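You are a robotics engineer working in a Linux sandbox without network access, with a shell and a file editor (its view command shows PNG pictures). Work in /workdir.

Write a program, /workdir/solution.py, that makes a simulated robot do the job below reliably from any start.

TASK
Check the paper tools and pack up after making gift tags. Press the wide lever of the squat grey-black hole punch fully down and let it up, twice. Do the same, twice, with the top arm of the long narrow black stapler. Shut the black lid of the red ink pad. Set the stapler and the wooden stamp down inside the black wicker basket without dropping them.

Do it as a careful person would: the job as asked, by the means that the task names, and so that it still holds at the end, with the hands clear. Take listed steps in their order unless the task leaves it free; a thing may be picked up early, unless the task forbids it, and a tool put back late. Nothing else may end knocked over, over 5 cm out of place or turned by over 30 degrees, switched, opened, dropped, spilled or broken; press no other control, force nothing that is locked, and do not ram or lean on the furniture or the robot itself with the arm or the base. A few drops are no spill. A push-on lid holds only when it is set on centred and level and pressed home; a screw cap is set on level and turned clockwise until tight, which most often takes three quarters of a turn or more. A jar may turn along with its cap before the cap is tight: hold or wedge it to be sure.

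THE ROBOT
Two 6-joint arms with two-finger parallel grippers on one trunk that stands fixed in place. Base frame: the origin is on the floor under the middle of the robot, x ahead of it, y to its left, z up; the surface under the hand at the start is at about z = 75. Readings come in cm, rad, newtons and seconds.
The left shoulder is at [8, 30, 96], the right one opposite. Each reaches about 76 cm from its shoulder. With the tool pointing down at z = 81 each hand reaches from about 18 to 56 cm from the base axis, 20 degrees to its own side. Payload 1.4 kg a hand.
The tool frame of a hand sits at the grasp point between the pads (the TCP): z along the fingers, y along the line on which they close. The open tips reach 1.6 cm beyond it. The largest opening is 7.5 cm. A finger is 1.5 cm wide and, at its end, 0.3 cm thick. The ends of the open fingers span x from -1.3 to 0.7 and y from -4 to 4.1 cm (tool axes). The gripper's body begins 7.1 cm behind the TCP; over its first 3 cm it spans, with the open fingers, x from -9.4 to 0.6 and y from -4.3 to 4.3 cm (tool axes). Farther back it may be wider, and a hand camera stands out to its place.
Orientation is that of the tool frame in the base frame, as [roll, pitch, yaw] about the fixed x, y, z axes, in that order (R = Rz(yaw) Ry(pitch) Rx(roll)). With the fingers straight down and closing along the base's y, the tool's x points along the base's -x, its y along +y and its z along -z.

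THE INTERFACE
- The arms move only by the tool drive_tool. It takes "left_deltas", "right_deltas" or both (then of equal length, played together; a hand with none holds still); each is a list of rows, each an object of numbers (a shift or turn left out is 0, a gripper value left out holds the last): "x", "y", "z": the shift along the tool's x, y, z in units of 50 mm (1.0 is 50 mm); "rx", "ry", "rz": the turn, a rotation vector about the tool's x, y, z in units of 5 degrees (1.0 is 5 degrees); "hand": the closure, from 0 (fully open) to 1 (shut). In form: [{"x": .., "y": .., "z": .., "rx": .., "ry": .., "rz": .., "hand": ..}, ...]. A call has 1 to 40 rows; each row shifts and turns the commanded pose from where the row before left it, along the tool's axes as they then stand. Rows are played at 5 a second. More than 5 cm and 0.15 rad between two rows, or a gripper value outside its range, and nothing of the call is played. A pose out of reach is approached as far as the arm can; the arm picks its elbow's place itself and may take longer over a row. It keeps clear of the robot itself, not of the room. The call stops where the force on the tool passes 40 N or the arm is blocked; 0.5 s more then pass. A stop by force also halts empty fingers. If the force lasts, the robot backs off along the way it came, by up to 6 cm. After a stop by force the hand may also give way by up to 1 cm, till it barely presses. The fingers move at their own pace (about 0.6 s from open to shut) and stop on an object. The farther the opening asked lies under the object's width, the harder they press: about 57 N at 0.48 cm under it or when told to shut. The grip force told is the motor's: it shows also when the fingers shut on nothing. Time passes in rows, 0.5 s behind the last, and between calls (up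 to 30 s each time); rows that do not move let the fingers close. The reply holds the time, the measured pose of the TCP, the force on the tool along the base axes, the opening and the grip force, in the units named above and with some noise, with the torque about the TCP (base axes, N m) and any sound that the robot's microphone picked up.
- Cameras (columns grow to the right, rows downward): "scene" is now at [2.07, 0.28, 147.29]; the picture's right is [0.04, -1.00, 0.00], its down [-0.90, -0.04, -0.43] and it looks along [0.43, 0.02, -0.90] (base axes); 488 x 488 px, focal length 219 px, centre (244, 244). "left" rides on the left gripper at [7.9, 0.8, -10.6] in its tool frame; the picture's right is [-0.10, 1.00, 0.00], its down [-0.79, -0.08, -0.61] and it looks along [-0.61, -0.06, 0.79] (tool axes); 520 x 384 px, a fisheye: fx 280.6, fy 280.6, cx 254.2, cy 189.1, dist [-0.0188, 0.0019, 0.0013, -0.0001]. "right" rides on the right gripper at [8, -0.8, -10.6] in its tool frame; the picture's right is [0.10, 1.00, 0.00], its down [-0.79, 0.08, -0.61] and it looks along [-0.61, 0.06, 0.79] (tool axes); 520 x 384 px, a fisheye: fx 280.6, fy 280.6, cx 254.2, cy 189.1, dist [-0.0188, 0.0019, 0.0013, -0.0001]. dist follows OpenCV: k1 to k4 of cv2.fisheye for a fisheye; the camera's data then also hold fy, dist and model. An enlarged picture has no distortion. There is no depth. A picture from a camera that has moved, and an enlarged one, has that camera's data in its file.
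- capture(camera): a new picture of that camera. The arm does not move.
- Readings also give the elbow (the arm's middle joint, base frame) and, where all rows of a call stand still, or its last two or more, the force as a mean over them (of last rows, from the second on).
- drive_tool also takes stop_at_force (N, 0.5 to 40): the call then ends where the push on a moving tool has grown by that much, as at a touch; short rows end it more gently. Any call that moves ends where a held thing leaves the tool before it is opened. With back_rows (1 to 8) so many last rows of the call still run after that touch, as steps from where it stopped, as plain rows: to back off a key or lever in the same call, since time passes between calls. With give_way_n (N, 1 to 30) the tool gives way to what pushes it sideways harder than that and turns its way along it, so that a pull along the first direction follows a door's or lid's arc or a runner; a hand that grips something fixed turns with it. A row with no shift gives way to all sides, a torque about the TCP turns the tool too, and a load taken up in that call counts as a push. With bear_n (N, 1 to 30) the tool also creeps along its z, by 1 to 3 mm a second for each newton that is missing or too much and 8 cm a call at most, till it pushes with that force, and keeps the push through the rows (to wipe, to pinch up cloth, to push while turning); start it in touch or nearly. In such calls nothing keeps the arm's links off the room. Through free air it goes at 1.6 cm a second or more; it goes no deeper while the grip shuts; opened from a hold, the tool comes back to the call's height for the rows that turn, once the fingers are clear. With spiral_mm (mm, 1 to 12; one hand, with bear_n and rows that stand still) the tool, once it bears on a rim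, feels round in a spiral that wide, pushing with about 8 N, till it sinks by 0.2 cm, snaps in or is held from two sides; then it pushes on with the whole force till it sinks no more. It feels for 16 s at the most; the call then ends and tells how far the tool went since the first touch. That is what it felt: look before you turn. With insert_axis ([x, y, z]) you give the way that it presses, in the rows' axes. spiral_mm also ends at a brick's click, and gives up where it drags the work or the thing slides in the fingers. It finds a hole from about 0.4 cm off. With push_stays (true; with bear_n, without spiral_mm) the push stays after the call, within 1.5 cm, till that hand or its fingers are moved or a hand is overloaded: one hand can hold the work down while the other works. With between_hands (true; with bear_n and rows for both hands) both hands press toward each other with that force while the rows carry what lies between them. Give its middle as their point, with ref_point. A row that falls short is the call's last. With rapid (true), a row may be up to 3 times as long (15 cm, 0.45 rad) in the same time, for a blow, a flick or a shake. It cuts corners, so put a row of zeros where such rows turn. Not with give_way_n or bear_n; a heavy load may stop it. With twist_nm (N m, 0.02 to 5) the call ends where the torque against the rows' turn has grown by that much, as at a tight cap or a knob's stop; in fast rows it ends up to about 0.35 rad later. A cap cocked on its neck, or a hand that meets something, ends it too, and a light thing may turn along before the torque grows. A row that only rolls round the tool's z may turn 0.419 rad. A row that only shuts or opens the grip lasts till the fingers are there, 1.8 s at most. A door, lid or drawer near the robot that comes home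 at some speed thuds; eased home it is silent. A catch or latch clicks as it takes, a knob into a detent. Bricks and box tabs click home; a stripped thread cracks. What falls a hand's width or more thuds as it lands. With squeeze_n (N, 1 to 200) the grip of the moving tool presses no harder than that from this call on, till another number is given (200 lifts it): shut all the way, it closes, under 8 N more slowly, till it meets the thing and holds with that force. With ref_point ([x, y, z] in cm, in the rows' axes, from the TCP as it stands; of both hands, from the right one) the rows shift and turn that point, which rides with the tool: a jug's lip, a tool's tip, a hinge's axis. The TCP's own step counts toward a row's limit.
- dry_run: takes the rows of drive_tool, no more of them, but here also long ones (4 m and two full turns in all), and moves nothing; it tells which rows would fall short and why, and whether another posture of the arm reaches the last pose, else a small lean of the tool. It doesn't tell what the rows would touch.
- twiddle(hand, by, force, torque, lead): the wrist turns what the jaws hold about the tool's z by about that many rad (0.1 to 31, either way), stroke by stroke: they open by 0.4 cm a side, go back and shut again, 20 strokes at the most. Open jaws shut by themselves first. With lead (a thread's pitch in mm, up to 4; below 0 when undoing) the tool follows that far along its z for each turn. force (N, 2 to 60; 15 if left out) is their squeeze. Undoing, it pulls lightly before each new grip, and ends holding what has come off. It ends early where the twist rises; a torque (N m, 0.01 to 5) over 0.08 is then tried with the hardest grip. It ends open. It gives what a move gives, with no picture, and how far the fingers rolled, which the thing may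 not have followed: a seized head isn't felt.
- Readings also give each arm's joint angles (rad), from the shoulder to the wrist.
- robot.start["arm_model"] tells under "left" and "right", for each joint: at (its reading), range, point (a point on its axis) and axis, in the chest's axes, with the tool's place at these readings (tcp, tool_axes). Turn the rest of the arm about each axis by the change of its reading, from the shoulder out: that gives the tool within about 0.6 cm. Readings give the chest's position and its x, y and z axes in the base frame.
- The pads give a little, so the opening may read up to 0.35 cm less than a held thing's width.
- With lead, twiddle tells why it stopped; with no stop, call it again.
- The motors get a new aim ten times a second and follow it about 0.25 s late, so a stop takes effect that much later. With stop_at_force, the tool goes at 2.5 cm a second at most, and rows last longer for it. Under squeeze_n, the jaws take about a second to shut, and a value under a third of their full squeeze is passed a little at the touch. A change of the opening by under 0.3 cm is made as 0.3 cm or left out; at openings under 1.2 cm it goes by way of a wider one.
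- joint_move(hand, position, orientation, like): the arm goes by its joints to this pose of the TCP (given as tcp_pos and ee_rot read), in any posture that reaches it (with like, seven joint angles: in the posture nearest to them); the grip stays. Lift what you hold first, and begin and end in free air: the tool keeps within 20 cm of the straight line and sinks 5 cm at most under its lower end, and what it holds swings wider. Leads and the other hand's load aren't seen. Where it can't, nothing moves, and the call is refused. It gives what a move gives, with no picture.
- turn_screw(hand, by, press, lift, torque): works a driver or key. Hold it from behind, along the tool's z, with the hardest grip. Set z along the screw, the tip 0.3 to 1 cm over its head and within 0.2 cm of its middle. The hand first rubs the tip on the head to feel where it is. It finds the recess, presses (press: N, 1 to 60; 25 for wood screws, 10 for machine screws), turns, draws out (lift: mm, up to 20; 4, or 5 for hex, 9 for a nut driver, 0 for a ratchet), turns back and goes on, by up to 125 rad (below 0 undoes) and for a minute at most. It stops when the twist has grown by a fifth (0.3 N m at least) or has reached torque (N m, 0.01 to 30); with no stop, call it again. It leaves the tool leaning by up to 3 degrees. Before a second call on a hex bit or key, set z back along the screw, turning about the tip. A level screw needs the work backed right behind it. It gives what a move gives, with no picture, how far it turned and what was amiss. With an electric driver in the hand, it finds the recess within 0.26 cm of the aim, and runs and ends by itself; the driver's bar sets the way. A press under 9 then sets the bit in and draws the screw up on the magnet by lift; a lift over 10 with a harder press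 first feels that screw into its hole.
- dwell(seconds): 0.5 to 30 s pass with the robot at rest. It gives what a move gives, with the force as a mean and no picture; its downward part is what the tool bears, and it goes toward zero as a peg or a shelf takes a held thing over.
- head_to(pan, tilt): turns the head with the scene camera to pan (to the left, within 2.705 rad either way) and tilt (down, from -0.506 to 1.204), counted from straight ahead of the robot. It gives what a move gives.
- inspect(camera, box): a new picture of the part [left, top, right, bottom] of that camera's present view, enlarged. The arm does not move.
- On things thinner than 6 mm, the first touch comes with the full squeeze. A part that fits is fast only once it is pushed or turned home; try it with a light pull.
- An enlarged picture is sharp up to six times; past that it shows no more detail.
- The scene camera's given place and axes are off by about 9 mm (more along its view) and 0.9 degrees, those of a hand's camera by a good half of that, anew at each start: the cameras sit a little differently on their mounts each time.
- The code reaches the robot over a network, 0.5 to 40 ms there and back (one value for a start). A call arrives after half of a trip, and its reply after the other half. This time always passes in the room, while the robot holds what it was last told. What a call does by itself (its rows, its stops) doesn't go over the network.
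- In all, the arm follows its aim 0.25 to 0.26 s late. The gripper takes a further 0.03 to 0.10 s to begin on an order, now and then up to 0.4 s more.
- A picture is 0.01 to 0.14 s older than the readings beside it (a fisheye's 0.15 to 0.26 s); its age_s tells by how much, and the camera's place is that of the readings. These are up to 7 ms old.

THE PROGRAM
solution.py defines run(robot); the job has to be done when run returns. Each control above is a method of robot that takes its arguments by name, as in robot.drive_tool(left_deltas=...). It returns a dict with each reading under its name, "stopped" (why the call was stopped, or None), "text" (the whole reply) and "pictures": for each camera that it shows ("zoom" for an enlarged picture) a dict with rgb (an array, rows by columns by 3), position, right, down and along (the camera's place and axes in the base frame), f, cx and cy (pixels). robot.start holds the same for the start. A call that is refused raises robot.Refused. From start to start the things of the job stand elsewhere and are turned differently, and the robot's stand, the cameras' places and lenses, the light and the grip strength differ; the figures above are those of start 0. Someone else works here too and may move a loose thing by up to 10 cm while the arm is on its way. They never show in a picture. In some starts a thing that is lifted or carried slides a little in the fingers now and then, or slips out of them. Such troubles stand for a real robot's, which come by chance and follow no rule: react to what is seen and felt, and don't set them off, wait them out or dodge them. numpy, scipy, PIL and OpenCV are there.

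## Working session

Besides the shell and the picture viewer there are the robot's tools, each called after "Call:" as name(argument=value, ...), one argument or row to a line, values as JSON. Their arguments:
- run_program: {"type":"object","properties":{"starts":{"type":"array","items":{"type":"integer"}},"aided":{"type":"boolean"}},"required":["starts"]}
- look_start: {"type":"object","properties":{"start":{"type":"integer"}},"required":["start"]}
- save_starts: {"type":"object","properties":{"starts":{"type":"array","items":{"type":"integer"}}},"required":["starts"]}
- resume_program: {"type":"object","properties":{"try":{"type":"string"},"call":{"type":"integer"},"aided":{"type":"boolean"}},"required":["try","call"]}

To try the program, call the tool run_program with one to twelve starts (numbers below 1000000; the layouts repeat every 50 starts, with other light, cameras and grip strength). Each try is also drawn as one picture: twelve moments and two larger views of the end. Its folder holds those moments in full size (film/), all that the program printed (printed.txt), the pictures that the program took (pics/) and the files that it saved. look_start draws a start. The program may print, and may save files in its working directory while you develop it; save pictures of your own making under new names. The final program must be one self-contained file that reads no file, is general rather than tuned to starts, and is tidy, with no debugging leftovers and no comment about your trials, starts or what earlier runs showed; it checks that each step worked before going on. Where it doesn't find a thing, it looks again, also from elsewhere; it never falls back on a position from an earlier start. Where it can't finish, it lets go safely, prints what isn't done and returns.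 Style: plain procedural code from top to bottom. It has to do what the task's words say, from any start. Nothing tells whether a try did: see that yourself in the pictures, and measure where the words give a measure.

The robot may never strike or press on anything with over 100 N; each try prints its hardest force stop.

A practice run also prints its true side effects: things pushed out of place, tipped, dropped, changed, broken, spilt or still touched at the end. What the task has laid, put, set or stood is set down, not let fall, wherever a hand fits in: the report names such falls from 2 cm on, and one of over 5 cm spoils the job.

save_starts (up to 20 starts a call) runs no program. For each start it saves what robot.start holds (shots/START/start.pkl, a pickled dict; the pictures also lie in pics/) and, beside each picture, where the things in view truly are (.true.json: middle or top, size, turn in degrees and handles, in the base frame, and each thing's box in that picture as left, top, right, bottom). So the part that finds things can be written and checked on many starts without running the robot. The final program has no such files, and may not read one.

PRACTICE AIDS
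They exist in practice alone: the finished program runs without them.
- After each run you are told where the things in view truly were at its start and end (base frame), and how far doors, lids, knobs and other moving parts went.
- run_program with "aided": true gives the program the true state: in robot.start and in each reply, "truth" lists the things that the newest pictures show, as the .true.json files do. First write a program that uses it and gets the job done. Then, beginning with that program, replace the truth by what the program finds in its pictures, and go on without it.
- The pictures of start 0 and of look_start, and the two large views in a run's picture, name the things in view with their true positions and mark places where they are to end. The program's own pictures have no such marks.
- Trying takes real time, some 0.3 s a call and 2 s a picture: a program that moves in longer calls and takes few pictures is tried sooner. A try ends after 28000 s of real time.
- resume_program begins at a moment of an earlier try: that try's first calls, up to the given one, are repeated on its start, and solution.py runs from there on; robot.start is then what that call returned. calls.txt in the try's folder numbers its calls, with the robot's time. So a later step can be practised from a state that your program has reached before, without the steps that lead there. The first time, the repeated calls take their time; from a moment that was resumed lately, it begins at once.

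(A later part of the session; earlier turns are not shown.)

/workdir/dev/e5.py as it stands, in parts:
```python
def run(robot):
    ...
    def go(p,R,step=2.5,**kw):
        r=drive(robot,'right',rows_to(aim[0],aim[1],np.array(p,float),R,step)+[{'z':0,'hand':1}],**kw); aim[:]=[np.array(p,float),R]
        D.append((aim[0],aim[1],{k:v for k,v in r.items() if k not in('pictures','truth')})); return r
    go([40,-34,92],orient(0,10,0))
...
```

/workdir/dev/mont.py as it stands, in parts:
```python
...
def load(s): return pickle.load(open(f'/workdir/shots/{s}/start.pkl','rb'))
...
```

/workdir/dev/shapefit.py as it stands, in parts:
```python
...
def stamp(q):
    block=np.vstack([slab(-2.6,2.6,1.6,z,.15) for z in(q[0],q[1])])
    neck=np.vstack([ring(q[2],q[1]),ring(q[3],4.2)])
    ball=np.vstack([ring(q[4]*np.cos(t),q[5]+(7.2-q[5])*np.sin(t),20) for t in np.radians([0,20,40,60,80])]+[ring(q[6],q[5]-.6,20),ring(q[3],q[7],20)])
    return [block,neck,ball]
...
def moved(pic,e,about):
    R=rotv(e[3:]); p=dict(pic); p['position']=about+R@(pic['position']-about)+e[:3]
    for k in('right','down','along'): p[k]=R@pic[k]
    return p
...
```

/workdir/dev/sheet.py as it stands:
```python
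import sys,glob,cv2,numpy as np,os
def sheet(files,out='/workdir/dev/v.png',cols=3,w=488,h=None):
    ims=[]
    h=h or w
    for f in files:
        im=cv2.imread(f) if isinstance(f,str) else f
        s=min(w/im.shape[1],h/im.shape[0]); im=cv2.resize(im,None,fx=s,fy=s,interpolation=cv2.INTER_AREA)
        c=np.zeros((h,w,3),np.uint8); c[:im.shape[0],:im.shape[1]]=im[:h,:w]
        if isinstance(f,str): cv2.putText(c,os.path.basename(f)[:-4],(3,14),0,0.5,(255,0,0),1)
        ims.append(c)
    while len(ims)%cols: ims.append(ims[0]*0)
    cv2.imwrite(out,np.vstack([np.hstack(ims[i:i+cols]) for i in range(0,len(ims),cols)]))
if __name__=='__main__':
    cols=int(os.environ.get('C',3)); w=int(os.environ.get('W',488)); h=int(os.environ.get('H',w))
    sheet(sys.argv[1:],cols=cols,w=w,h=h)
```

```bash
cd /workdir
cat > dev/p1_arm.py <<'EOF'
"""Try the hole punch and the stapler, shut the ink pad, and pack the stapler and the stamp.

Things are found by fitting the outlines of simple solid models to the pictures: first
from the head, then from the working hand just before it touches them. Hand poses are
chosen among many candidates by reach and by clearance. Lengths are in cm.
"""
import cv2
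import numpy as np
from scipy.ndimage import distance_transform_edt, map_coordinates
from scipy.spatial.transform import Rotation

PUNCH, STAPLER, PAD, STAMP, BASKET = "hole punch", "stapler", "ink pad", "stamp", "basket"
HANDS = ("left", "right")
TABLE = 75.0
UP = np.array([0.0, 0.0, 1.0])

# The arms. Joints are taken as: swing, shoulder, elbow, wrist pitch, wrist yaw, roll.
SWING_AXIS = {"left": np.array([6.0, 30.0, 96.0]), "right": np.array([6.0, -30.0, 96.0])}
SHOULDER_OUT, UPPER_ARM, FOREARM, WRIST, ELBOW_ZERO = 2.0, 26.4, 25.22, 7.4, 0.2401
WRIST_TO_TCP = np.array([4.41, 0.0, 16.62])
JOINT_LOW = np.array([-2.5, -1.53, ELBOW_ZERO, -1.53, -1.53, -2.05])
JOINT_HIGH = np.array([2.5, 2.05, 3.05, 1.53, 1.53, 2.05])
JOINT_STIFFNESS = np.array([80.0, 80.0, 80.0, 11.0, 10.0, 10.0])  # N m / rad
FINGERTIP = np.array([0.0, 0.0, 1.6])
WIDE_OPEN = 7.5


# ---------------------------------------------------------------- geometry

def turn(vector):
    """Rotation matrices from rotation vectors."""
    vector = np.asarray(vector, float)
    return Rotation.from_rotvec(vector.reshape(-1, 3)).as_matrix().reshape(vector.shape + (3,))


def about(axis, angle):
    """Rotation matrices about the x, y or z axis (0, 1, 2)."""
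    return turn(np.multiply.outer(angle, np.eye(3)[axis]))


def turn_between(first, second):
    """The rotation vector, in the axes of first, that leads to second."""
    return Rotation.from_matrix(first.T @ second).as_rotvec()


def unit(vector):
    return vector / np.linalg.norm(vector, axis=-1, keepdims=True)


def ramp(value, zero_at, one_at):
    return np.clip((value - zero_at) / (one_at - zero_at), 0, 1)


def grid(*axes):
    """All combinations of the given values, one to a row."""
    return np.stack(np.meshgrid(*axes, indexing="ij"), -1).reshape(-1, len(axes)).astype(float)


def attitude(heading, pitch, lean):
    """Tool orientation: fingers pitched from straight down toward the heading, then leant sideways."""
    return about(2, heading) @ about(0, lean) @ about(1, np.pi - np.asarray(pitch))


def bearing(hand, point):
    """The direction in which the arm sees a point."""
    offset = np.asarray(point)[..., :2] - SWING_AXIS[hand][:2]
    return np.arctan2(offset[..., 1], offset[..., 0])


def joints_for(hand, pos, rot):
    """Joint angles for tool poses; poses out of reach get a straight elbow."""
    wrist = pos - rot @ WRIST_TO_TCP
    swing = bearing(hand, wrist)
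    local = about(2, -swing) @ rot
    yaw = np.arcsin(np.clip(local[..., 1, 2], -1, 1))
    slope = np.arctan2(local[..., 0, 2], local[..., 2, 2]) % (2 * np.pi)
    roll = np.arctan2(local[..., 1, 0], local[..., 1, 1])
    offset = wrist - SWING_AXIS[hand]
    out = np.hypot(offset[..., 0], offset[..., 1]) - SHOULDER_OUT - WRIST * np.sin(slope)
    up = offset[..., 2] - WRIST * np.cos(slope)
    cosine = (out ** 2 + up ** 2 - UPPER_ARM ** 2 - FOREARM ** 2) / (2 * UPPER_ARM * FOREARM)
    bend = np.arccos(np.clip(cosine, -1, 1))
    shoulder = np.arctan2(out, up) - np.arctan2(FOREARM * np.sin(bend), UPPER_ARM + FOREARM * np.cos(bend))
    elbow = bend + ELBOW_ZERO
    return np.stack([swing, shoulder, elbow, slope - shoulder - elbow, yaw, roll], -1)


def links_for(hand, joints):
    """The elbow, the wrist's pitch axis, the wrist's centre and the wrist's axes."""
    swing, shoulder, elbow, pitch = np.moveaxis(joints[..., :4], -1, 0)
    plane = about(2, swing)
    at_elbow = SWING_AXIS[hand] + SHOULDER_OUT * plane[..., 0] + UPPER_ARM * (plane @ about(1, shoulder))[..., 2]
    at_pitch = at_elbow + FOREARM * (plane @ about(1, shoulder + elbow - ELBOW_ZERO))[..., 2]
    axes = plane @ about(1, shoulder + elbow + pitch)
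    return at_elbow, at_pitch, at_pitch + WRIST * axes[..., 2], axes


def pose_for(hand, joints):
    """Tool poses for joint angles."""
    _, _, wrist, axes = links_for(hand, joints)
    rot = axes @ about(0, -joints[..., 4]) @ about(2, joints[..., 5])
    return wrist + rot @ WRIST_TO_TCP, rot


def joint_room(joints):
    """The least angle that any joint has left to its end; a stretched elbow counts as an end."""
    room = np.minimum(joints - JOINT_LOW, JOINT_HIGH - joints)
    room[..., 2] = np.minimum((joints[..., 2] - ELBOW_ZERO - 0.08) / 2.5, room[..., 2])
    return room.min(-1)


def hand_points(width):
    """Balls (x, y, z, radius; tool axes) that fill a gripper opened to this width."""
    balls = []
    finger = [(1.4, 0.4, -0.4, 0.3), (0.0, 0.5, -1.8, 0.6), (-1.5, 0.5, -3.3, 1.1),
              (-3.0, 0.5, -5.2, 1.9), (-4.6, 0.5, -8.8, 2.8), (-6.8, 0.5, -9.0, 2.8)]
    for z, near, far, thick in finger:
        for x in np.linspace(near, far, int((near - far) / 2.5) + 2):
            outer = thick * (1 - 0.4 * (near - x) / (near - far))
            balls += [(x, side * (width / 2 + outer - 0.2), z, 0.2) for side in (1, -1)]
    balls += [(x, y, -8.3, 1.3) for x in (-0.4, -4.4, -8.4) for y in (-3.3, 0, 3.3)]
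    balls += [(-4.4, 0, -11.5, 3.2), (-4.4, 0, -15, 3.2), (-8.5, 0, -11, 1.8)]
    balls += [(x, 0, -11.9, 1.1) for x in (1, 3.5, 6)] + [(8.7, y, -11.5, 1.7) for y in (-0.7, 0.7)]
    return np.array(balls)


def arm_points(hand, pos, rot, balls):
    """Centres and radii of the given tool balls and of the arm's links, for many poses."""
    elbow, pitch, wrist, axes = links_for(hand, joints_for(hand, pos, rot))
    links = [elbow + (pitch - elbow) * share for share in np.linspace(0, 1, 7)]
    links += [wrist, wrist - 5.5 * axes[..., 0], (wrist + pitch) / 2]
    centres = np.concatenate([pos[:, None] + balls[:, :3] @ rot.transpose(0, 2, 1), np.stack(links, 1)], 1)
    return centres, np.r_[balls[:, 3], 5.0, [3.6] * 5, 4.2, 4.0, 4.0, 4.0]


# ---------------------------------------------------------------- moving

def pose_of(job, hand):
    """The tool's pose as last read."""
    reading = job["reading"]
    return np.array(reading[hand + "_tcp_pos"]), Rotation.from_euler("xyz", reading[hand + "_ee_rot"]).as_matrix()


def opening_of(job, hand):
    return job["reading"][hand + "_gripper_width"]


def drive(job, hand, rows, **options):
    """Play rows on one arm. False if the robot stopped them early."""
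    for first in range(0, len(rows), 40):
        job["reading"] = job["robot"].drive_tool(**{hand + "_deltas": rows[first:first + 40]}, **options)
        if job["reading"]["stopped"]:
            job["aim"][hand] = pose_of(job, hand)
            return False
    return True


def follow(job, hand, poses, pace=2.5, **options):
    """Lead the commanded pose through the given poses, at most pace cm to a row."""
    pos, rot = job["aim"][hand]
    rows = []
    for next_pos, next_rot in poses:
        spin = turn_between(rot, next_rot)
        count = int(max(np.linalg.norm(next_pos - pos) / pace, np.linalg.norm(spin) / 0.1)) + 1
        for index in range(count):
            shift = (rot @ turn(spin * index / count)).T @ (next_pos - pos) / count
            values = np.r_[shift, np.degrees(spin) / count] / 5
            rows.append(dict(zip(("x", "y", "z", "rx", "ry", "rz"), values.tolist())))
        pos, rot = next_pos, next_rot
    job["aim"][hand] = (pos, rot)
    return drive(job, hand, rows + [{"z": 0.0}], **options)


def settle(job, hand, pos, tolerance=0.2):
    """Make up for sag and friction until the tool reads as being at pos."""
    for _ in range(3):
        miss = pos - pose_of(job, hand)[0]
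        if np.linalg.norm(miss) < tolerance:
            break
        aim_pos, aim_rot = job["aim"][hand]
        follow(job, hand, [(aim_pos + 0.7 * np.clip(miss, -1, 1), aim_rot)], pace=0.4)


def set_opening(job, hand, width):
    drive(job, hand, [{"hand": float(np.clip(1 - width / WIDE_OPEN, 0, 1))}, {"z": 0.0}])


def pushing_aim(hand, pos, rot, force):
    """The command under which the springy arm, held at this pose, pushes down with this force."""
    joints = joints_for(hand, pos, rot)
    nudged_pos, nudged_rot = pose_for(hand, joints + 1e-4 * np.vstack([np.zeros(6), np.eye(6)]))
    height = (nudged_pos + nudged_rot @ FINGERTIP)[:, 2] / 100
    torque = -force * (height[1:] - height[0]) / 1e-4
    return pose_for(hand, joints + torque / JOINT_STIFFNESS)


def push_down(job, hand, rot, force):
    """Push straight down with the fingertips where they are. Gives their height, and False at a stop."""
    pos, now_rot = pose_of(job, hand)
    tip = pos + now_rot @ FINGERTIP
    ran = follow(job, hand, [pushing_aim(hand, tip - rot @ FINGERTIP, rot, force)], pace=0.5)
    pos, now_rot = pose_of(job, hand)
    return (pos + now_rot @ FINGERTIP)[2], ran

EOF
cat > dev/p2_see.py <<'EOF'

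# ---------------------------------------------------------------- the things' shapes
# A shape is a list of convex parts, each given by its corners. The origin is under the
# middle of the foot. x points to the punch's grip, the stapler's hinge, the pad's hinge.

LID_HINGE, LID_LENGTH, LID_THICK = np.array([3.6, 0.0, 1.0]), 6.95, 0.8
BASKET_FOOT, BASKET_RIM, BASKET_HEIGHT, BASKET_FLOOR = np.array([16.3, 11.2]), np.array([18.4, 13.4]), 14.2, 0.9
KNOB = np.array([0.0, 0.0, 5.8])


def slab(x_from, x_to, half_width, radius, *heights):
    """A rectangle with round corners at each of the heights."""
    return np.array([[x + way * radius * np.cos(a), side * (half_width - radius + radius * np.sin(a)), z]
                     for x, way in ((x_to - radius, 1), (x_from + radius, -1)) for side in (1, -1)
                     for a in np.radians([0, 30, 60, 90]) for z in heights])


def rings(*radius_and_height):
    return np.array([[r * np.cos(a), r * np.sin(a), z] for r, z in radius_and_height
                     for a in np.radians(np.arange(0, 360, 20))])


def stapler_shape():
    arm = [[x, side * share * half, low + (top - low) * rise]
           for x, half, low, top in [(-6.8, 0.8, 4.2, 5.3), (-6.2, 1.48, 4.4, 5.75), (-4.5, 1.67, 4.3, 5.9),
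                                     (0, 1.77, 3.85, 5.6), (4, 1.66, 3.45, 4.85), (6.7, 1.56, 2.95, 4.15),
                                     (7.2, 1.0, 2.8, 3.7)]
           for side in (1, -1) for share, rise in ((1, 0), (1, 0.55), (0.75, 0.9), (0.35, 1))]
    foot = np.vstack([slab(-7.5, 7.5, 1.9, 1.2, 0.15, 0.45), slab(-7.3, 7.3, 1.7, 1.2, 0.7)])
    return [foot, slab(3.8, 6.6, 1.3, 0.2, 0.5, 3.2), np.array(arm)]


def punch_shape():
    cuts = [[[x + bulge * (1 - share ** 2), side * share * 5.3, top - drop] for side in (1, -1)
             for share, drop in ((1, 0.9), (1, 0.35), (0.8, 0.05), (0.45, 0), (0.15, 0))]
            for x, top, bulge in [(-2.95, 4.3, 0), (-0.7, 5.8, 0), (2.15, 6.9, 0), (4.3, 7.3, 0.3)]]
    foot = np.vstack([slab(-5.25, 5.25, 5.75, 1.05, 0.15, 1.05), slab(-5, 5, 5.5, 1.05, 1.4)])
    return [foot, slab(-4.5, -0.5, 5.0, 0.4, 1, 3.6)] + [np.array(a + b) for a, b in zip(cuts, cuts[1:])]


def pad_shape(lid_angle):
    tray = np.vstack([slab(-3.55, 3.55, 5.5, 0.4, 0.05, 1.0), slab(-3.1, 3.1, 5.05, 0.1, 1.35)])
    lid = slab(-LID_LENGTH, 0.05, 5.45, 0.4, 0, LID_THICK)
    return [tray, lid @ about(1, lid_angle).T + LID_HINGE]


def stamp_shape():
    knob = rings((0.62, 4.0), (1.42, 5.7), (1.41, 6.3), (1.32, 6.6), (1.08, 6.87), (0.7, 7.08), (0.25, 7.2))
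    return [slab(-2.6, 2.6, 1.6, 0.15, 0.2, 1.6), rings((0.62, 1.6), (0.62, 4.2)), knob]


def basket_shape():
    return [np.vstack([slab(-16.4, 16.4, 11.35, 2.1, 0.2), slab(-18.4, 18.4, 13.4, 2.35, 13.0, 13.8),
                       slab(-17.9, 17.9, 12.9, 2.35, BASKET_HEIGHT)])]


def finger_shape(width):
    """Both fingers as the hand's camera sees them, in tool axes."""
    parts = []
    for side in (1, -1):
        cuts = [[[x, side * (width / 2 + y), z] for x, y in ((near, inner), (near, outer), (far, inner), (far, inner + 0.15))]
                for z, near, far, inner, outer in [(1.56, 0.4, -0.5, 0.16, 0.27), (0.99, 0.58, -0.46, -0.03, 0.29),
                                                   (-1.44, 0.68, -2.27, -0.03, 0.63), (-4.47, 0.64, -5.79, 0.31, 1.92),
                                                   (-6.01, 0.72, -9.0, 0.3, 2.43)]]
        parts += [np.array(a + b) for a, b in zip(cuts, cuts[1:])]
    return parts


SHAPES = {BASKET: basket_shape(), PAD: pad_shape(np.radians(100)), PUNCH: punch_shape(),
          STAPLER: stapler_shape(), STAMP: stamp_shape()}
COLOUR = {BASKET: "weave", PAD: "solid", PUNCH: "solid", STAPLER: "solid", STAMP: "wood"}

# Ways to rest on the table: the rotation and the origin's height. The first is upright.
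UPRIGHT = (np.eye(3), 0.0)
RESTS = {STAPLER: [UPRIGHT, (about(0, np.pi / 2), 1.9), (about(0, -np.pi / 2), 1.9)],
         STAMP: [UPRIGHT, (about(0, np.radians(92)), 1.65), (about(1, np.radians(104)), 2.9)]}


def new_thing(name, x, y, yaw, rest=UPRIGHT):
    return {"name": name, "shape": SHAPES[name], "colour": COLOUR[name],
            "pos": np.array([x, y, TABLE + rest[1]]), "rot": about(2, yaw) @ rest[0]}


def parts_of(thing):
    return [part @ thing["rot"].T + thing["pos"] for part in thing["shape"]]


def middle_of(thing):
    corners = np.vstack(thing["shape"])
    return thing["pos"] + thing["rot"] @ (corners.min(0) + corners.max(0)) / 2


def shifted(thing, x, y, yaw):
    """A copy of the thing, slid over the table and turned about its middle."""
    middle, spin = middle_of(thing), about(2, yaw)
    return dict(thing, pos=middle + spin @ (thing["pos"] - middle) + [x, y, 0], rot=spin @ thing["rot"])


def is_upright(thing):
    return thing["rot"][2, 2] > 0.9


# ---------------------------------------------------------------- pictures

def project(view, points):
    """Pixel places of points in the base frame."""
    offset = points - view["position"]
    x, y, z = offset @ view["right"], offset @ view["down"], offset @ view["along"]
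    if view.get("model") == "fisheye":
        aside = np.hypot(x, y) + 1e-9
        angle = np.arctan2(aside, z)
        scale = angle * np.polyval(np.r_[view["dist"][::-1], 1], angle ** 2) / aside
    else:
        scale = 1 / np.maximum(z, 1e-3)
    return np.stack([view["cx"] + view["f"] * scale * x, view["cy"] + view.get("fy", view["f"]) * scale * y], -1)


def sample(image, pixels, outside=np.nan):
    return map_coordinates(image, [pixels[..., 1], pixels[..., 0]], order=1, cval=outside)


def pixels_per_cm(view, point):
    return view["f"] / np.linalg.norm(point - view["position"], axis=-1)


def corrected(view, error, pivot):
    """The view with its camera turned by error[3:] about the pivot and shifted by error[:3]."""
    spin = turn(error[3:])
    return dict(view, position=pivot + spin @ (view["position"] - pivot) + error[:3],
                right=spin @ view["right"], down=spin @ view["down"], along=spin @ view["along"])


def colour_maps(rgb):
    """How much each pixel is yellow cloth, wood, red ink, dark, or anything solid but wood."""
    image = cv2.GaussianBlur(rgb.astype(np.float32), (0, 0), 0.7)
    red, green, blue = np.moveaxis(image, -1, 0)
    hue = np.degrees(np.arctan2(1.732 * (green - blue), 2 * red - green - blue))
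    bright = image.max(2)
    chroma = bright - image.min(2)
    saturation = chroma / (bright + 8)
    plain_cloth = (hue > 40) & (hue < 70) & (saturation > 0.5) & (bright > 90)
    hue -= np.median(hue[plain_cloth]) if plain_cloth.sum() > 500 else 49
    yellow = np.minimum(red, green) - blue
    yellow_near = cv2.dilate(yellow, np.ones((5, 5), np.uint8))
    cloth = np.minimum.reduce([ramp(yellow / np.maximum(yellow_near, 1), 0.3, 0.7), ramp(saturation, 0.38, 0.5),
                               ramp(hue, -12, -6), ramp(hue, 26, 18), ramp(yellow, 18, 38)])
    wood = np.minimum.reduce([ramp(hue, -6, -12), ramp(hue, -28, -23), ramp(chroma, 28, 45)])
    solid = np.clip(1 - cloth - wood, 0, 1) * ramp(image.min(2), 200, 170)
    return {"cloth": cloth, "wood": wood, "solid": solid, "dark": ramp(bright, 130, 80) * (1 - cloth),
            "red": ramp(hue, -36, -41) * ramp(hue, -75, -65) * ramp(chroma, 40, 60),
            "weave": cv2.morphologyEx(solid, cv2.MORPH_CLOSE, np.ones((7, 7), np.uint8))}


def silhouette(view, parts, margin):
    """A mask of what convex parts cover in the picture, grown by the margin in cm."""
    mask = np.zeros(view["rgb"].shape[:2], np.uint8)
    for part in parts:
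        if ((part - view["position"]) @ view["along"]).min() > 1:
            hull = cv2.convexHull(np.clip(project(view, part), -3000, 3000).round().astype(np.int32))
            cv2.fillConvexPoly(mask, hull, 1)
            cv2.polylines(mask, [hull], True, 1, int(2 * margin * pixels_per_cm(view, part.mean(0))) + 1)
    return mask > 0


def own_hand_mask(view, pos, rot, width):
    """Where a hand's camera sees its own gripper, or nothing at all."""
    body = [grid([x, x - 3.3], [y, y + 3.7], [-6, -9]) for x in (0.6, -2.7, -6) for y in (-7.4, -3.7, 0, 3.7)]
    heels = [grid([0.7, -6], [side * (width / 2 + 0.4), side * (width / 2 + 2.9)], [-4.6, -6]) for side in (1, -1)]
    mask = silhouette(view, [part @ rot.T + pos for part in finger_shape(width) + body + heels], 0.3)
    rows, columns = np.indices(mask.shape)
    return mask | (np.hypot(columns - view["cx"], rows - view["cy"]) > 0.97 * view["f"])


def robot_mask(job, view):
    """Where the arms stand in a picture from the head."""
    mask = np.zeros(view["rgb"].shape[:2], np.uint8)
    for hand in HANDS:
        pos, rot = pose_of(job, hand)
        balls = np.vstack([hand_points(opening_of(job, hand)), job["load"][hand]])
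        centres, radii = arm_points(hand, pos[None], rot[None], balls)
        upper_arm = np.linspace(SWING_AXIS[hand], links_for(hand, joints_for(hand, pos, rot))[0], 8)
        for centre, radius in zip(np.vstack([centres[0], upper_arm]), np.r_[radii, [5.0] * 8]):
            depth = (centre - view["position"]) @ view["along"]
            if depth > 5:
                place = np.clip(project(view, centre), -5000, 5000).astype(int).tolist()
                cv2.circle(mask, place, int((radius + 1.8) * view["f"] / depth), 1, -1)
    return mask > 0


def head_view(job, points, margin):
    """An enlarged picture from the head that holds the points, with a margin in cm."""
    whole = job["head_picture"]
    places = project(whole, points)
    half = np.ptp(places, axis=0).max() / 2 + margin * pixels_per_cm(whole, points.mean(0))
    middle = (places.min(0) + places.max(0)) / 2
    size = np.array(whole["rgb"].shape[1::-1])
    box = np.r_[np.clip(middle - half, 0, size - 12), np.clip(middle + half, 12, size)].astype(int).tolist()
    view = job["robot"].inspect(camera="scene", box=box)["pictures"]["zoom"]
    view = corrected(view, job["head_error"], view["position"])
    return dict(view, hidden=robot_mask(job, view), **colour_maps(view["rgb"]))


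def hand_view(job, hand):
    """A picture from a hand's camera, taken once the arm has come to rest."""
    drive(job, hand, [{"z": 0.0}])
    view = job["robot"].capture(camera=hand)["pictures"][hand]
    pos, rot = pose_of(job, hand)
    view = dict(view, position=view["position"] + rot @ job["mount_error"][hand])
    return dict(view, hidden=own_hand_mask(view, pos, rot, opening_of(job, hand)), **colour_maps(view["rgb"]))


# ---------------------------------------------------------------- fitting shapes to pictures

def outline(thing, eye, count):
    """Points on the thing's outline as seen from the eye, with their outward directions."""
    parts = parts_of(thing)
    sight = middle_of(thing) - eye
    distance = np.linalg.norm(sight)
    across = unit(np.cross(sight, [0.01, 1, 0.02]))
    axes = np.array([across, np.cross(sight / distance, across), sight / distance ** 2])
    flat = [(part - eye) @ axes.T for part in parts]
    flat = [corners[:, :2] / np.maximum(corners[:, 2:], 0.05) for corners in flat]
    hulls = [cv2.convexHull(corners.astype(np.float32), returnPoints=False)[:, 0] for corners in flat]
    step = cv2.arcLength(cv2.convexHull(np.vstack(flat).astype(np.float32)), True) / count
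    points, normals = [], []
    for index, (part, corners, hull) in enumerate(zip(parts, flat, hulls)):
        sides = corners[np.roll(hull, -1)] - corners[hull]
        run = np.r_[0, np.cumsum(np.linalg.norm(sides, axis=1))]
        along = np.arange(step / 2, run[-1], step)
        side = np.searchsorted(run, along, "right") - 1
        share = ((along - run[side]) / np.diff(run)[side])[:, None]
        normal = unit(sides[side][:, ::-1] * [1, -1])
        beside = corners[hull[side]] + share * sides[side] + 0.25 * normal
        free = np.ones(len(along), bool)
        for other in range(len(parts)):
            if other != index:
                rim = flat[other][hulls[other]]
                edge, offset = np.roll(rim, -1, 0) - rim, beside[:, None] - rim
                free &= (edge[:, 0] * offset[..., 1] - edge[:, 1] * offset[..., 0] < 0).any(1)
        points.append((part[hull[side]] * (1 - share) + part[np.roll(hull, -1)[side]] * share)[free])
        normals.append(normal[free] @ axes[:2])
    return np.vstack(points), np.vstack(normals)


def colour_of(view, thing):
    """The map of the thing's colour, with NaN wherever the view is blocked."""
    return np.where(view["hidden"], np.nan, view[thing["colour"]]).astype(np.float32)


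def likeness(view, colour, thing, shifts, band, count=70):
    """For each shift of the thing, how well its colour ends at its outline (0 to 1), within band cm."""
    points, normals = outline(thing, view["position"], count)
    inside = sample(colour, project(view, points - band * normals + shifts[:, None]))
    outside = sample(colour, project(view, points + band * normals + shifts[:, None]))
    return np.nan_to_num(inside * (1 - 0.7 * np.nan_to_num(outside, nan=0.5)), nan=0.4).mean(1)


def edge_gaps(view, colour, points, normals, reach):
    """Per outline point: pixels outward to the nearest edge, if one was found, if the place is in sight,
    and how the gap closes when the point shifts."""
    places = project(view, points)
    outward = unit(project(view, points + 0.05 * normals) - places)
    steps = np.arange(-reach - 3, reach + 3.01, 0.5)
    profile = sample(colour, places[:, None] + steps[:, None] * outward[:, None])
    kernel = np.r_[np.linspace(0.3, 1, 6), 0, -np.linspace(1, 0.3, 6)] / 3.9
    fall = np.lib.stride_tricks.sliding_window_view(profile, 13, 1) @ kernel
    steps = steps[6:-6]
    in_sight = ~np.isnan(fall[:, len(steps) // 2])
    fall = np.nan_to_num(fall)
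    best = np.argmax(fall * (1 - 0.3 * np.abs(steps) / reach), 1)
    peak = np.clip(best, 1, len(steps) - 2)
    before, at, after = (fall[np.arange(len(peak)), peak + k] for k in (-1, 0, 1))
    gaps = steps[peak] + 0.5 * np.clip((after - before) / (2 * np.maximum(2 * at - before - after, 1e-3)), -1, 1)
    slopes = np.stack([((project(view, points + 0.01 * axis) - places) * outward).sum(1) for axis in np.eye(3)], 1)
    return gaps, (at > 0.5) & (best == peak) & in_sight, in_sight, slopes / 0.01


def refine(sightings, camera_doubt=(0,) * 6, pivot=None, thing_doubt=(3, 3, 0.3)):
    """Fit things (x, y, yaw) and an error of the camera that they share to the edges in their views.
    Gives the things and the camera's error; the doubts tell how far each may be off."""
    pivot = sightings[0][0]["position"] if pivot is None else pivot
    doubt = np.maximum(np.r_[camera_doubt, np.tile(thing_doubt, len(sightings))], 1e-5)
    change = np.zeros(len(doubt))
    colours = [colour_of(view, thing) for view, thing in sightings]
    for reach_cm in (1.0, 1.0, 0.7, 0.7, 0.5, 0.5, 0.35, 0.35, 0.35):
        normal_matrix, pull = np.diag(doubt ** -2), -change / doubt ** 2
        for index, (view, thing) in enumerate(sightings):
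            own = slice(6 + 3 * index, 9 + 3 * index)
            view, thing = corrected(view, change[:6], pivot), shifted(thing, *change[own])
            points, normals = outline(thing, view["position"], 140)
            scale = pixels_per_cm(view, middle_of(thing))
            reach = max(reach_cm * scale, 2.5)
            gaps, found, _, slopes = edge_gaps(view, colours[index], points, normals, reach)
            jacobian = np.zeros((len(points), len(doubt)))
            jacobian[:, :6] = -np.c_[slopes, np.cross(points - pivot - change[:3], slopes)]
            jacobian[:, own] = np.c_[slopes[:, :2], np.cross(points - middle_of(thing), slopes)[:, 2]]
            weights = found / (1 + (gaps / (0.4 * reach)) ** 2) ** 2 / (0.2 * scale) ** 2
            normal_matrix += jacobian.T @ (jacobian * weights[:, None])
            pull += jacobian.T @ (weights * gaps)
        change += np.linalg.solve(normal_matrix, pull)
    return [shifted(thing, *part) for (_, thing), part in zip(sightings, change[6:].reshape(-1, 3))], change[:6]


def agreement(view, thing, tolerance=0.25):
    """The share of the thing's outline in sight that lies on an edge, and the share that is in sight."""
    points, normals = outline(thing, view["position"], 140)
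    allowed = max(tolerance * pixels_per_cm(view, middle_of(thing)), 1.2)
    gaps, found, in_sight, _ = edge_gaps(view, colour_of(view, thing), points, normals, 2 * allowed)
    return (found * np.exp(-(gaps / allowed) ** 2 / 2)).sum() / max(in_sight.sum(), 1), in_sight.mean()


def search_near(view, thing, distance, angle):
    """The best match for the thing within a distance and an angle of where it is thought to be."""
    colour = colour_of(view, thing)
    steps = np.arange(-distance, distance + 0.01, 0.5)
    shifts = grid(steps, steps, [0])
    best = []
    for yaw in np.radians(np.arange(-angle, angle + 1, 5)):
        scores = likeness(view, colour, shifted(thing, 0, 0, yaw), shifts, 0.45)
        scores -= 0.03 * np.linalg.norm(shifts, axis=1) / distance + 0.05 * abs(yaw)
        best.append((scores.max(), *shifts[scores.argmax(), :2], yaw))
    return shifted(thing, *max(best)[1:])


def search_table(job, view, thing):
    """The best matches for a thing anywhere on the table, in any direction, best first."""
    colour = colour_of(view, thing)
    big = thing["name"] == BASKET
    step, band = (1.6, 1.3) if big else (0.5, 0.4) if thing["name"] == STAMP else (0.8, 0.65)
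    middle = middle_of(thing)
    spots = grid(np.arange(22, 86, step), np.arange(-56, 66, step), [middle[2]])
    spots = spots[table_room(job, spots) > -1]
    patch = int(pixels_per_cm(view, spots.mean(0)) * (8 if big else 1.5)) + 1
    key = view["red"] if thing["name"] == PAD and thing["shape"] is SHAPES[PAD] else np.nan_to_num(colour)
    spots = spots[sample(cv2.blur(key, (patch, patch)), project(view, spots), 0) > (0.1 if key is view["red"] else 0.45)]
    tiles = np.unique(np.floor(spots / 20), axis=0, return_inverse=True)[1].ravel()
    matches = []
    for tile in np.unique(tiles):
        here = spots[tiles == tile]
        for yaw in np.radians(np.arange(0, 180, 6) if big else np.arange(0, 360, 10)):
            trial = shifted(thing, *(here.mean(0) - middle)[:2], yaw)
            scores = likeness(view, colour, trial, here - here.mean(0), band)
            matches.append((scores.max(), *(here[scores.argmax()] - middle)[:2], yaw))
    best = []
    for match in sorted(matches, reverse=True):
        if len(best) < 3 and all(np.hypot(match[1] - m[1], match[2] - m[2]) > 4 for m in best):
            best.append(match)
    return [(score, shifted(thing, x, y, yaw)) for score, x, y, yaw in best]


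# ---------------------------------------------------------------- keeping track of the table

ROOM_ORIGIN, ROOM_SIZE = np.array([5.0, -75.0, TABLE]), (100, 151, 46)  # a grid of 1 cm cells


def table_room(job, points):
    """How far points lie inside the table's edge."""
    return map_coordinates(job["table"], np.moveaxis((points - ROOM_ORIGIN)[..., :2], -1, 0), order=1, mode="nearest")


def floor_cells():
    return (grid(np.arange(ROOM_SIZE[0]), np.arange(ROOM_SIZE[1]), [0]) + ROOM_ORIGIN).reshape(*ROOM_SIZE[:2], 3)


def map_table(job):
    """Find the cloth-covered top in the head's whole picture."""
    view = corrected(job["head_picture"], job["head_error"], job["head_picture"]["position"])
    cloth = sample(colour_maps(view["rgb"])["cloth"], project(view, floor_cells()), 0) > 0.7
    cloth = cv2.morphologyEx(cloth.astype(np.uint8), cv2.MORPH_OPEN, np.ones((3, 3), np.uint8))
    top = np.zeros(cloth.shape, np.uint8)
    if cloth.any():
        cv2.fillConvexPoly(top, cv2.convexHull(cv2.findNonZero(cloth)), 1)
    job["table"] = distance_transform_edt(top) - distance_transform_edt(1 - top)


def map_clutter(job, view):
    """Distances to whatever else stands on the table, taken to be as tall as it looks."""
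    other = (view["solid"] + view["wood"] > 0.6) & ~view["hidden"]
    for thing in job["things"].values():
        other &= ~silhouette(view, parts_of(thing), 6.0 if thing["name"] == BASKET else 1.2)
    other = cv2.morphologyEx(other.astype(np.float32), cv2.MORPH_OPEN, np.ones((5, 5), np.uint8))
    other = cv2.dilate(other, np.ones((3, 3), np.uint8))
    cells = floor_cells()
    standing, height = job["table"] > 3, np.zeros(ROOM_SIZE[:2])
    for level in range(9):
        standing &= sample(other, project(view, cells + level * UP), 0) > 0.5
        height += standing
    height[standing] = 40
    filled = np.arange(ROOM_SIZE[2]) < height[..., None]
    filled[-1, -1, 0] = True
    job["clutter"] = distance_transform_edt(~filled).astype(np.float32) - 0.5


def without(view, things):
    """The view with these things counted as blocking it."""
    hidden = view["hidden"].copy()
    for thing in things:
        hidden |= silhouette(view, parts_of(thing), 0.3)
    return dict(view, hidden=hidden)


def best_variant(view, thing):
    """Fit the thing both ways round and, for the pad, at each angle of the lid. Gives the score and the best."""
    variants = [thing] if thing["name"] == BASKET else [thing, shifted(thing, 0, 0, np.pi)]
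    variants = [refine([(view, search_near(view, variant, 2.0, 10))])[0][0] for variant in variants]
    if thing["name"] == PAD:
        variants = [lid_fitted(view, variant) for variant in variants]
    scores = [agreement(view, variant, 0.15)[0] for variant in variants]
    best = variants[int(np.argmax(scores))]
    return agreement(view, best)[0], best


def lid_fitted(view, pad):
    """The pad with the angle of its lid as it shows in the view."""
    angles = np.radians(np.r_[0, 4, 8:150:6])
    trials = [dict(pad, shape=pad_shape(angle), lid=angle) for angle in angles]
    trials = sorted(trials, key=lambda trial: -agreement(view, trial, 0.4)[0])[:3]
    trials = [refine([(view, trial)])[0][0] for trial in trials]
    return max(trials, key=lambda trial: agreement(view, trial, 0.15)[0])


def discover(job, view, name, known):
    """Look for a thing all over the table and confirm it close up. Gives the close view and the thing, or None."""
    starts = [new_thing(name, 0, 0, 0, rest) for rest in RESTS.get(name, [UPRIGHT])]
    if name == PAD:
        starts.append(dict(starts[0], shape=pad_shape(0.0)))
    found = []
    for start in starts:
        for likely, thing in search_table(job, without(view, known), start):
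            if likely < 0.6 or (found and max(found, key=lambda entry: entry[0])[0] > 0.8):
                break
            close = without(head_view(job, np.vstack(parts_of(thing)), 3.5), known)
            score, thing = best_variant(close, thing)
            if agreement(close, thing)[1] > 0.4:
                found.append((score, close, thing))
        if found and max(entry[0] for entry in found) > 0.8:
            break
    best = max(found, key=lambda entry: entry[0], default=None)
    return best[1:] if best and best[0] > 0.55 else None


def survey(job):
    """Bring the places of all things on the table up to date, from the head."""
    view = head_view(job, grid([26, 84], [-46, 60], [TABLE]), 0)
    things, missing, close_views = job["things"], [], []
    for name in SHAPES:
        if name in things and name not in job["packed"]:
            clear = without(view, [thing for thing in things.values() if thing["name"] != name
                                   and thing["name"] not in job["packed"]])
            thing = refine([(clear, search_near(clear, things[name], 1.5, 5))])[0][0]
            if agreement(clear, thing)[0] > 0.7:
                things[name] = thing
                continue
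        if name not in job["packed"]:
            missing.append(name)
    for name in missing:
        things.pop(name, None)
    for name in missing:
        sighting = discover(job, view, name, list(things.values()))
        if sighting:
            things[name] = sighting[1]
            close_views.append(sighting)
    if len(close_views) >= 4 and not job["head_error"].any():
        fitted, job["head_error"] = refine(close_views, (0.01, 0.01, 0.8, 0.012, 0.012, 0))
        things.update({thing["name"]: thing for thing in fitted})
        view = corrected(view, job["head_error"], view["position"])
    map_clutter(job, view)


def calibrate_hand_camera(job, hand):
    """Find how the hand's camera sits on its mount from the outline of the open fingers."""
    view = dict(hand_view(job, hand))
    view["hidden"] = np.zeros_like(view["hidden"])
    pos, rot = pose_of(job, hand)
    fingers = {"shape": finger_shape(opening_of(job, hand)), "colour": "dark", "pos": pos, "rot": rot}
    steps = np.arange(-1.8, 1.81, 0.3)
    shifts = grid(steps, steps[2:-2], steps) @ rot.T
    shift = shifts[likeness(view, view["dark"], fingers, shifts, 0.2).argmax()]
    view["position"] = view["position"] - shift
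    error = refine([(view, fingers)], (0.6, 0.6, 0.6, 0, 0, 0), thing_doubt=(0, 0, 0))[1]
    if agreement(corrected(view, error, view["position"]), fingers, 0.1)[0] < 0.45:
        return False
    job["mount_error"][hand] = job["mount_error"][hand] + rot.T @ (error[:3] - shift)
    return True


def sight_from_hand(job, hand, thing):
    """The thing as the hand's camera finds it near its expected place, in the frame of the arm's
    readings, or None."""
    view = hand_view(job, hand)
    pos = pose_of(job, hand)[0]
    (seen,), error = refine([(view, search_near(view, thing, 4.0, 15))], (0, 0, 0.3, 0.05, 0.05, 0), pos)
    score, in_sight = agreement(corrected(view, error, pos), seen)
    if score < 0.55 or in_sight < 0.4:
        return None
    return dict(seen, pos=seen["pos"] - error[:3])


def align_head(job, expected, seen):
    """Shift the head's picture of the table toward where the hands find things."""
    job["head_misses"].append(job["head_error"][:2] + (middle_of(seen) - middle_of(expected))[:2])
    shift = np.median(job["head_misses"], axis=0) - job["head_error"][:2]
    job["head_error"][:2] += shift
    job["things"] = {name: shifted(thing, *shift, 0) for name, thing in job["things"].items()}

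EOF
cat > dev/t5.py <<'EOF'
# offline perception test on recorded pictures
import sys,time,pickle; sys.path.insert(0,'/workdir/dev')
exec(open('/workdir/dev/p1_arm.py').read()+open('/workdir/dev/p2_see.py').read())
from sheet import sheet
TN={PUNCH:('hole punch',-90),STAPLER:('stapler',0),PAD:('ink pad',90),STAMP:('boo stamp',0),BASKET:('boo basket',0)}
class Fake:
    def __init__(s,L): s.L=L; s.sc=L[0][2]; s.n=0
    def inspect(s,camera,box):
        s.n+=1
        k=488/max(box[2]-box[0],box[3]-box[1]); sc=s.sc
        v=dict(sc,f=sc['f']*k,cx=(sc['cx']-box[0]+.5)*k-.5,cy=(sc['cy']-box[1]+.5)*k-.5)
        yy,xx=np.indices((488,488)).astype(np.float32); im=None
        for tag,cam,p,r in [s.L[0]]+[l for l in s.L[1:6]][::-1]:
            mx,my=((xx-v['cx'])/v['f']*p['f']+p['cx']).astype(np.float32),((yy-v['cy'])/v['f']*p['f']+p['cy']).astype(np.float32)
            src=cv2.GaussianBlur(p['rgb'],(0,0),.4*p['f']/v['f']) if p['f']>1.5*v['f'] else p['rgb']
            w=cv2.remap(src,mx,my,cv2.INTER_LINEAR); ok=(mx>0)&(my>0)&(mx<src.shape[1]-1)&(my<src.shape[0]-1)
            im=w if im is None else np.where(ok[...,None],w,im)
        return {'pictures':{'zoom':dict(v,rgb=im)}}
    def drive_tool(s,**k): return s.cur[3]
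    def capture(s,camera): return {'pictures':{camera:s.cur[2]}}
def err(th,T):
    t=T[TN[th['name']][0]]; y=(np.degrees(np.arctan2(th['rot'][1,0],th['rot'][0,0]))-t['yaw']-TN[th['name']][1]+180)%360-180
    if th['name'] in(STAMP,BASKET): y=(y+90)%180-90
    return f"{th['name'][-5:]} {(th['pos']-[*t['centre'][:2],75]).round(2)} {y:.1f}"
ims=[]
for s in (1,3,4,6,8,12,17,23):
    L=pickle.load(open(f'/workdir/runs/008_start{s}/log.pkl','rb')); T=L[-1][2]; rb=Fake(L)
    job=dict(robot=rb,reading=L[0][3],head_picture=L[0][2],head_error=np.zeros(6),things={},packed={},load={h:np.zeros((0,4)) for h in HANDS},mount_error={h:np.zeros(3) for h in HANDS},aim={})
    t0=time.time(); map_table(job); survey(job)
    print(s,round(time.time()-t0,1),rb.n,job['head_error'].round(3),np.degrees(job['things'][PAD]['lid']),'|'.join(err(t,T) for t in job['things'].values()))
    n=rb.n; survey(job); assert rb.n==n+1
    ims.append(cv2.resize(np.dstack([np.clip(job['clutter'][::-1,::-1,k]*40,0,255) for k in(1,6,20)]).astype(np.uint8)//2+(job['table'][::-1,::-1,None]>0).astype(np.uint8)*127,None,fx=3,fy=3,interpolation=0))
    done=set()
    for l in L[6:-1]:
        rb.cur=l; job['reading']=l[3]; h=l[1]; name=[k for k in TN if TN[k][0]==l[0]][0]
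        if h not in done:
            if calibrate_hand_camera(job,h): done.add(h)
            print('    cal',h in done,job['mount_error'][h].round(2))
        seen=sight_from_hand(job,h,job['things'][name]); print('   ',h,seen and err(seen,T))
sheet(ims,cols=4,w=400,h=270)
EOF
python3 dev/t5.py
```

```text
1 7.5 10 [-0.000e+00 -0.000e+00  1.008e+00  7.000e-03  1.000e-03 -0.000e+00] 98.0 k pad [-0.31 -0.61  0.  ] 0.3|punch [-0.55 -0.69  0.  ] 0.6|apler [-0.78 -0.52  0.  ] -0.1|stamp [-0.7  -0.45  0.  ] 1.1Traceback (most recent call last):
  File "/workdir/dev/t5.py", line 31, in <module>
    n=rb.n; survey(job); assert rb.n==n+1
                                ^^^^^^^^^
AssertionError
```

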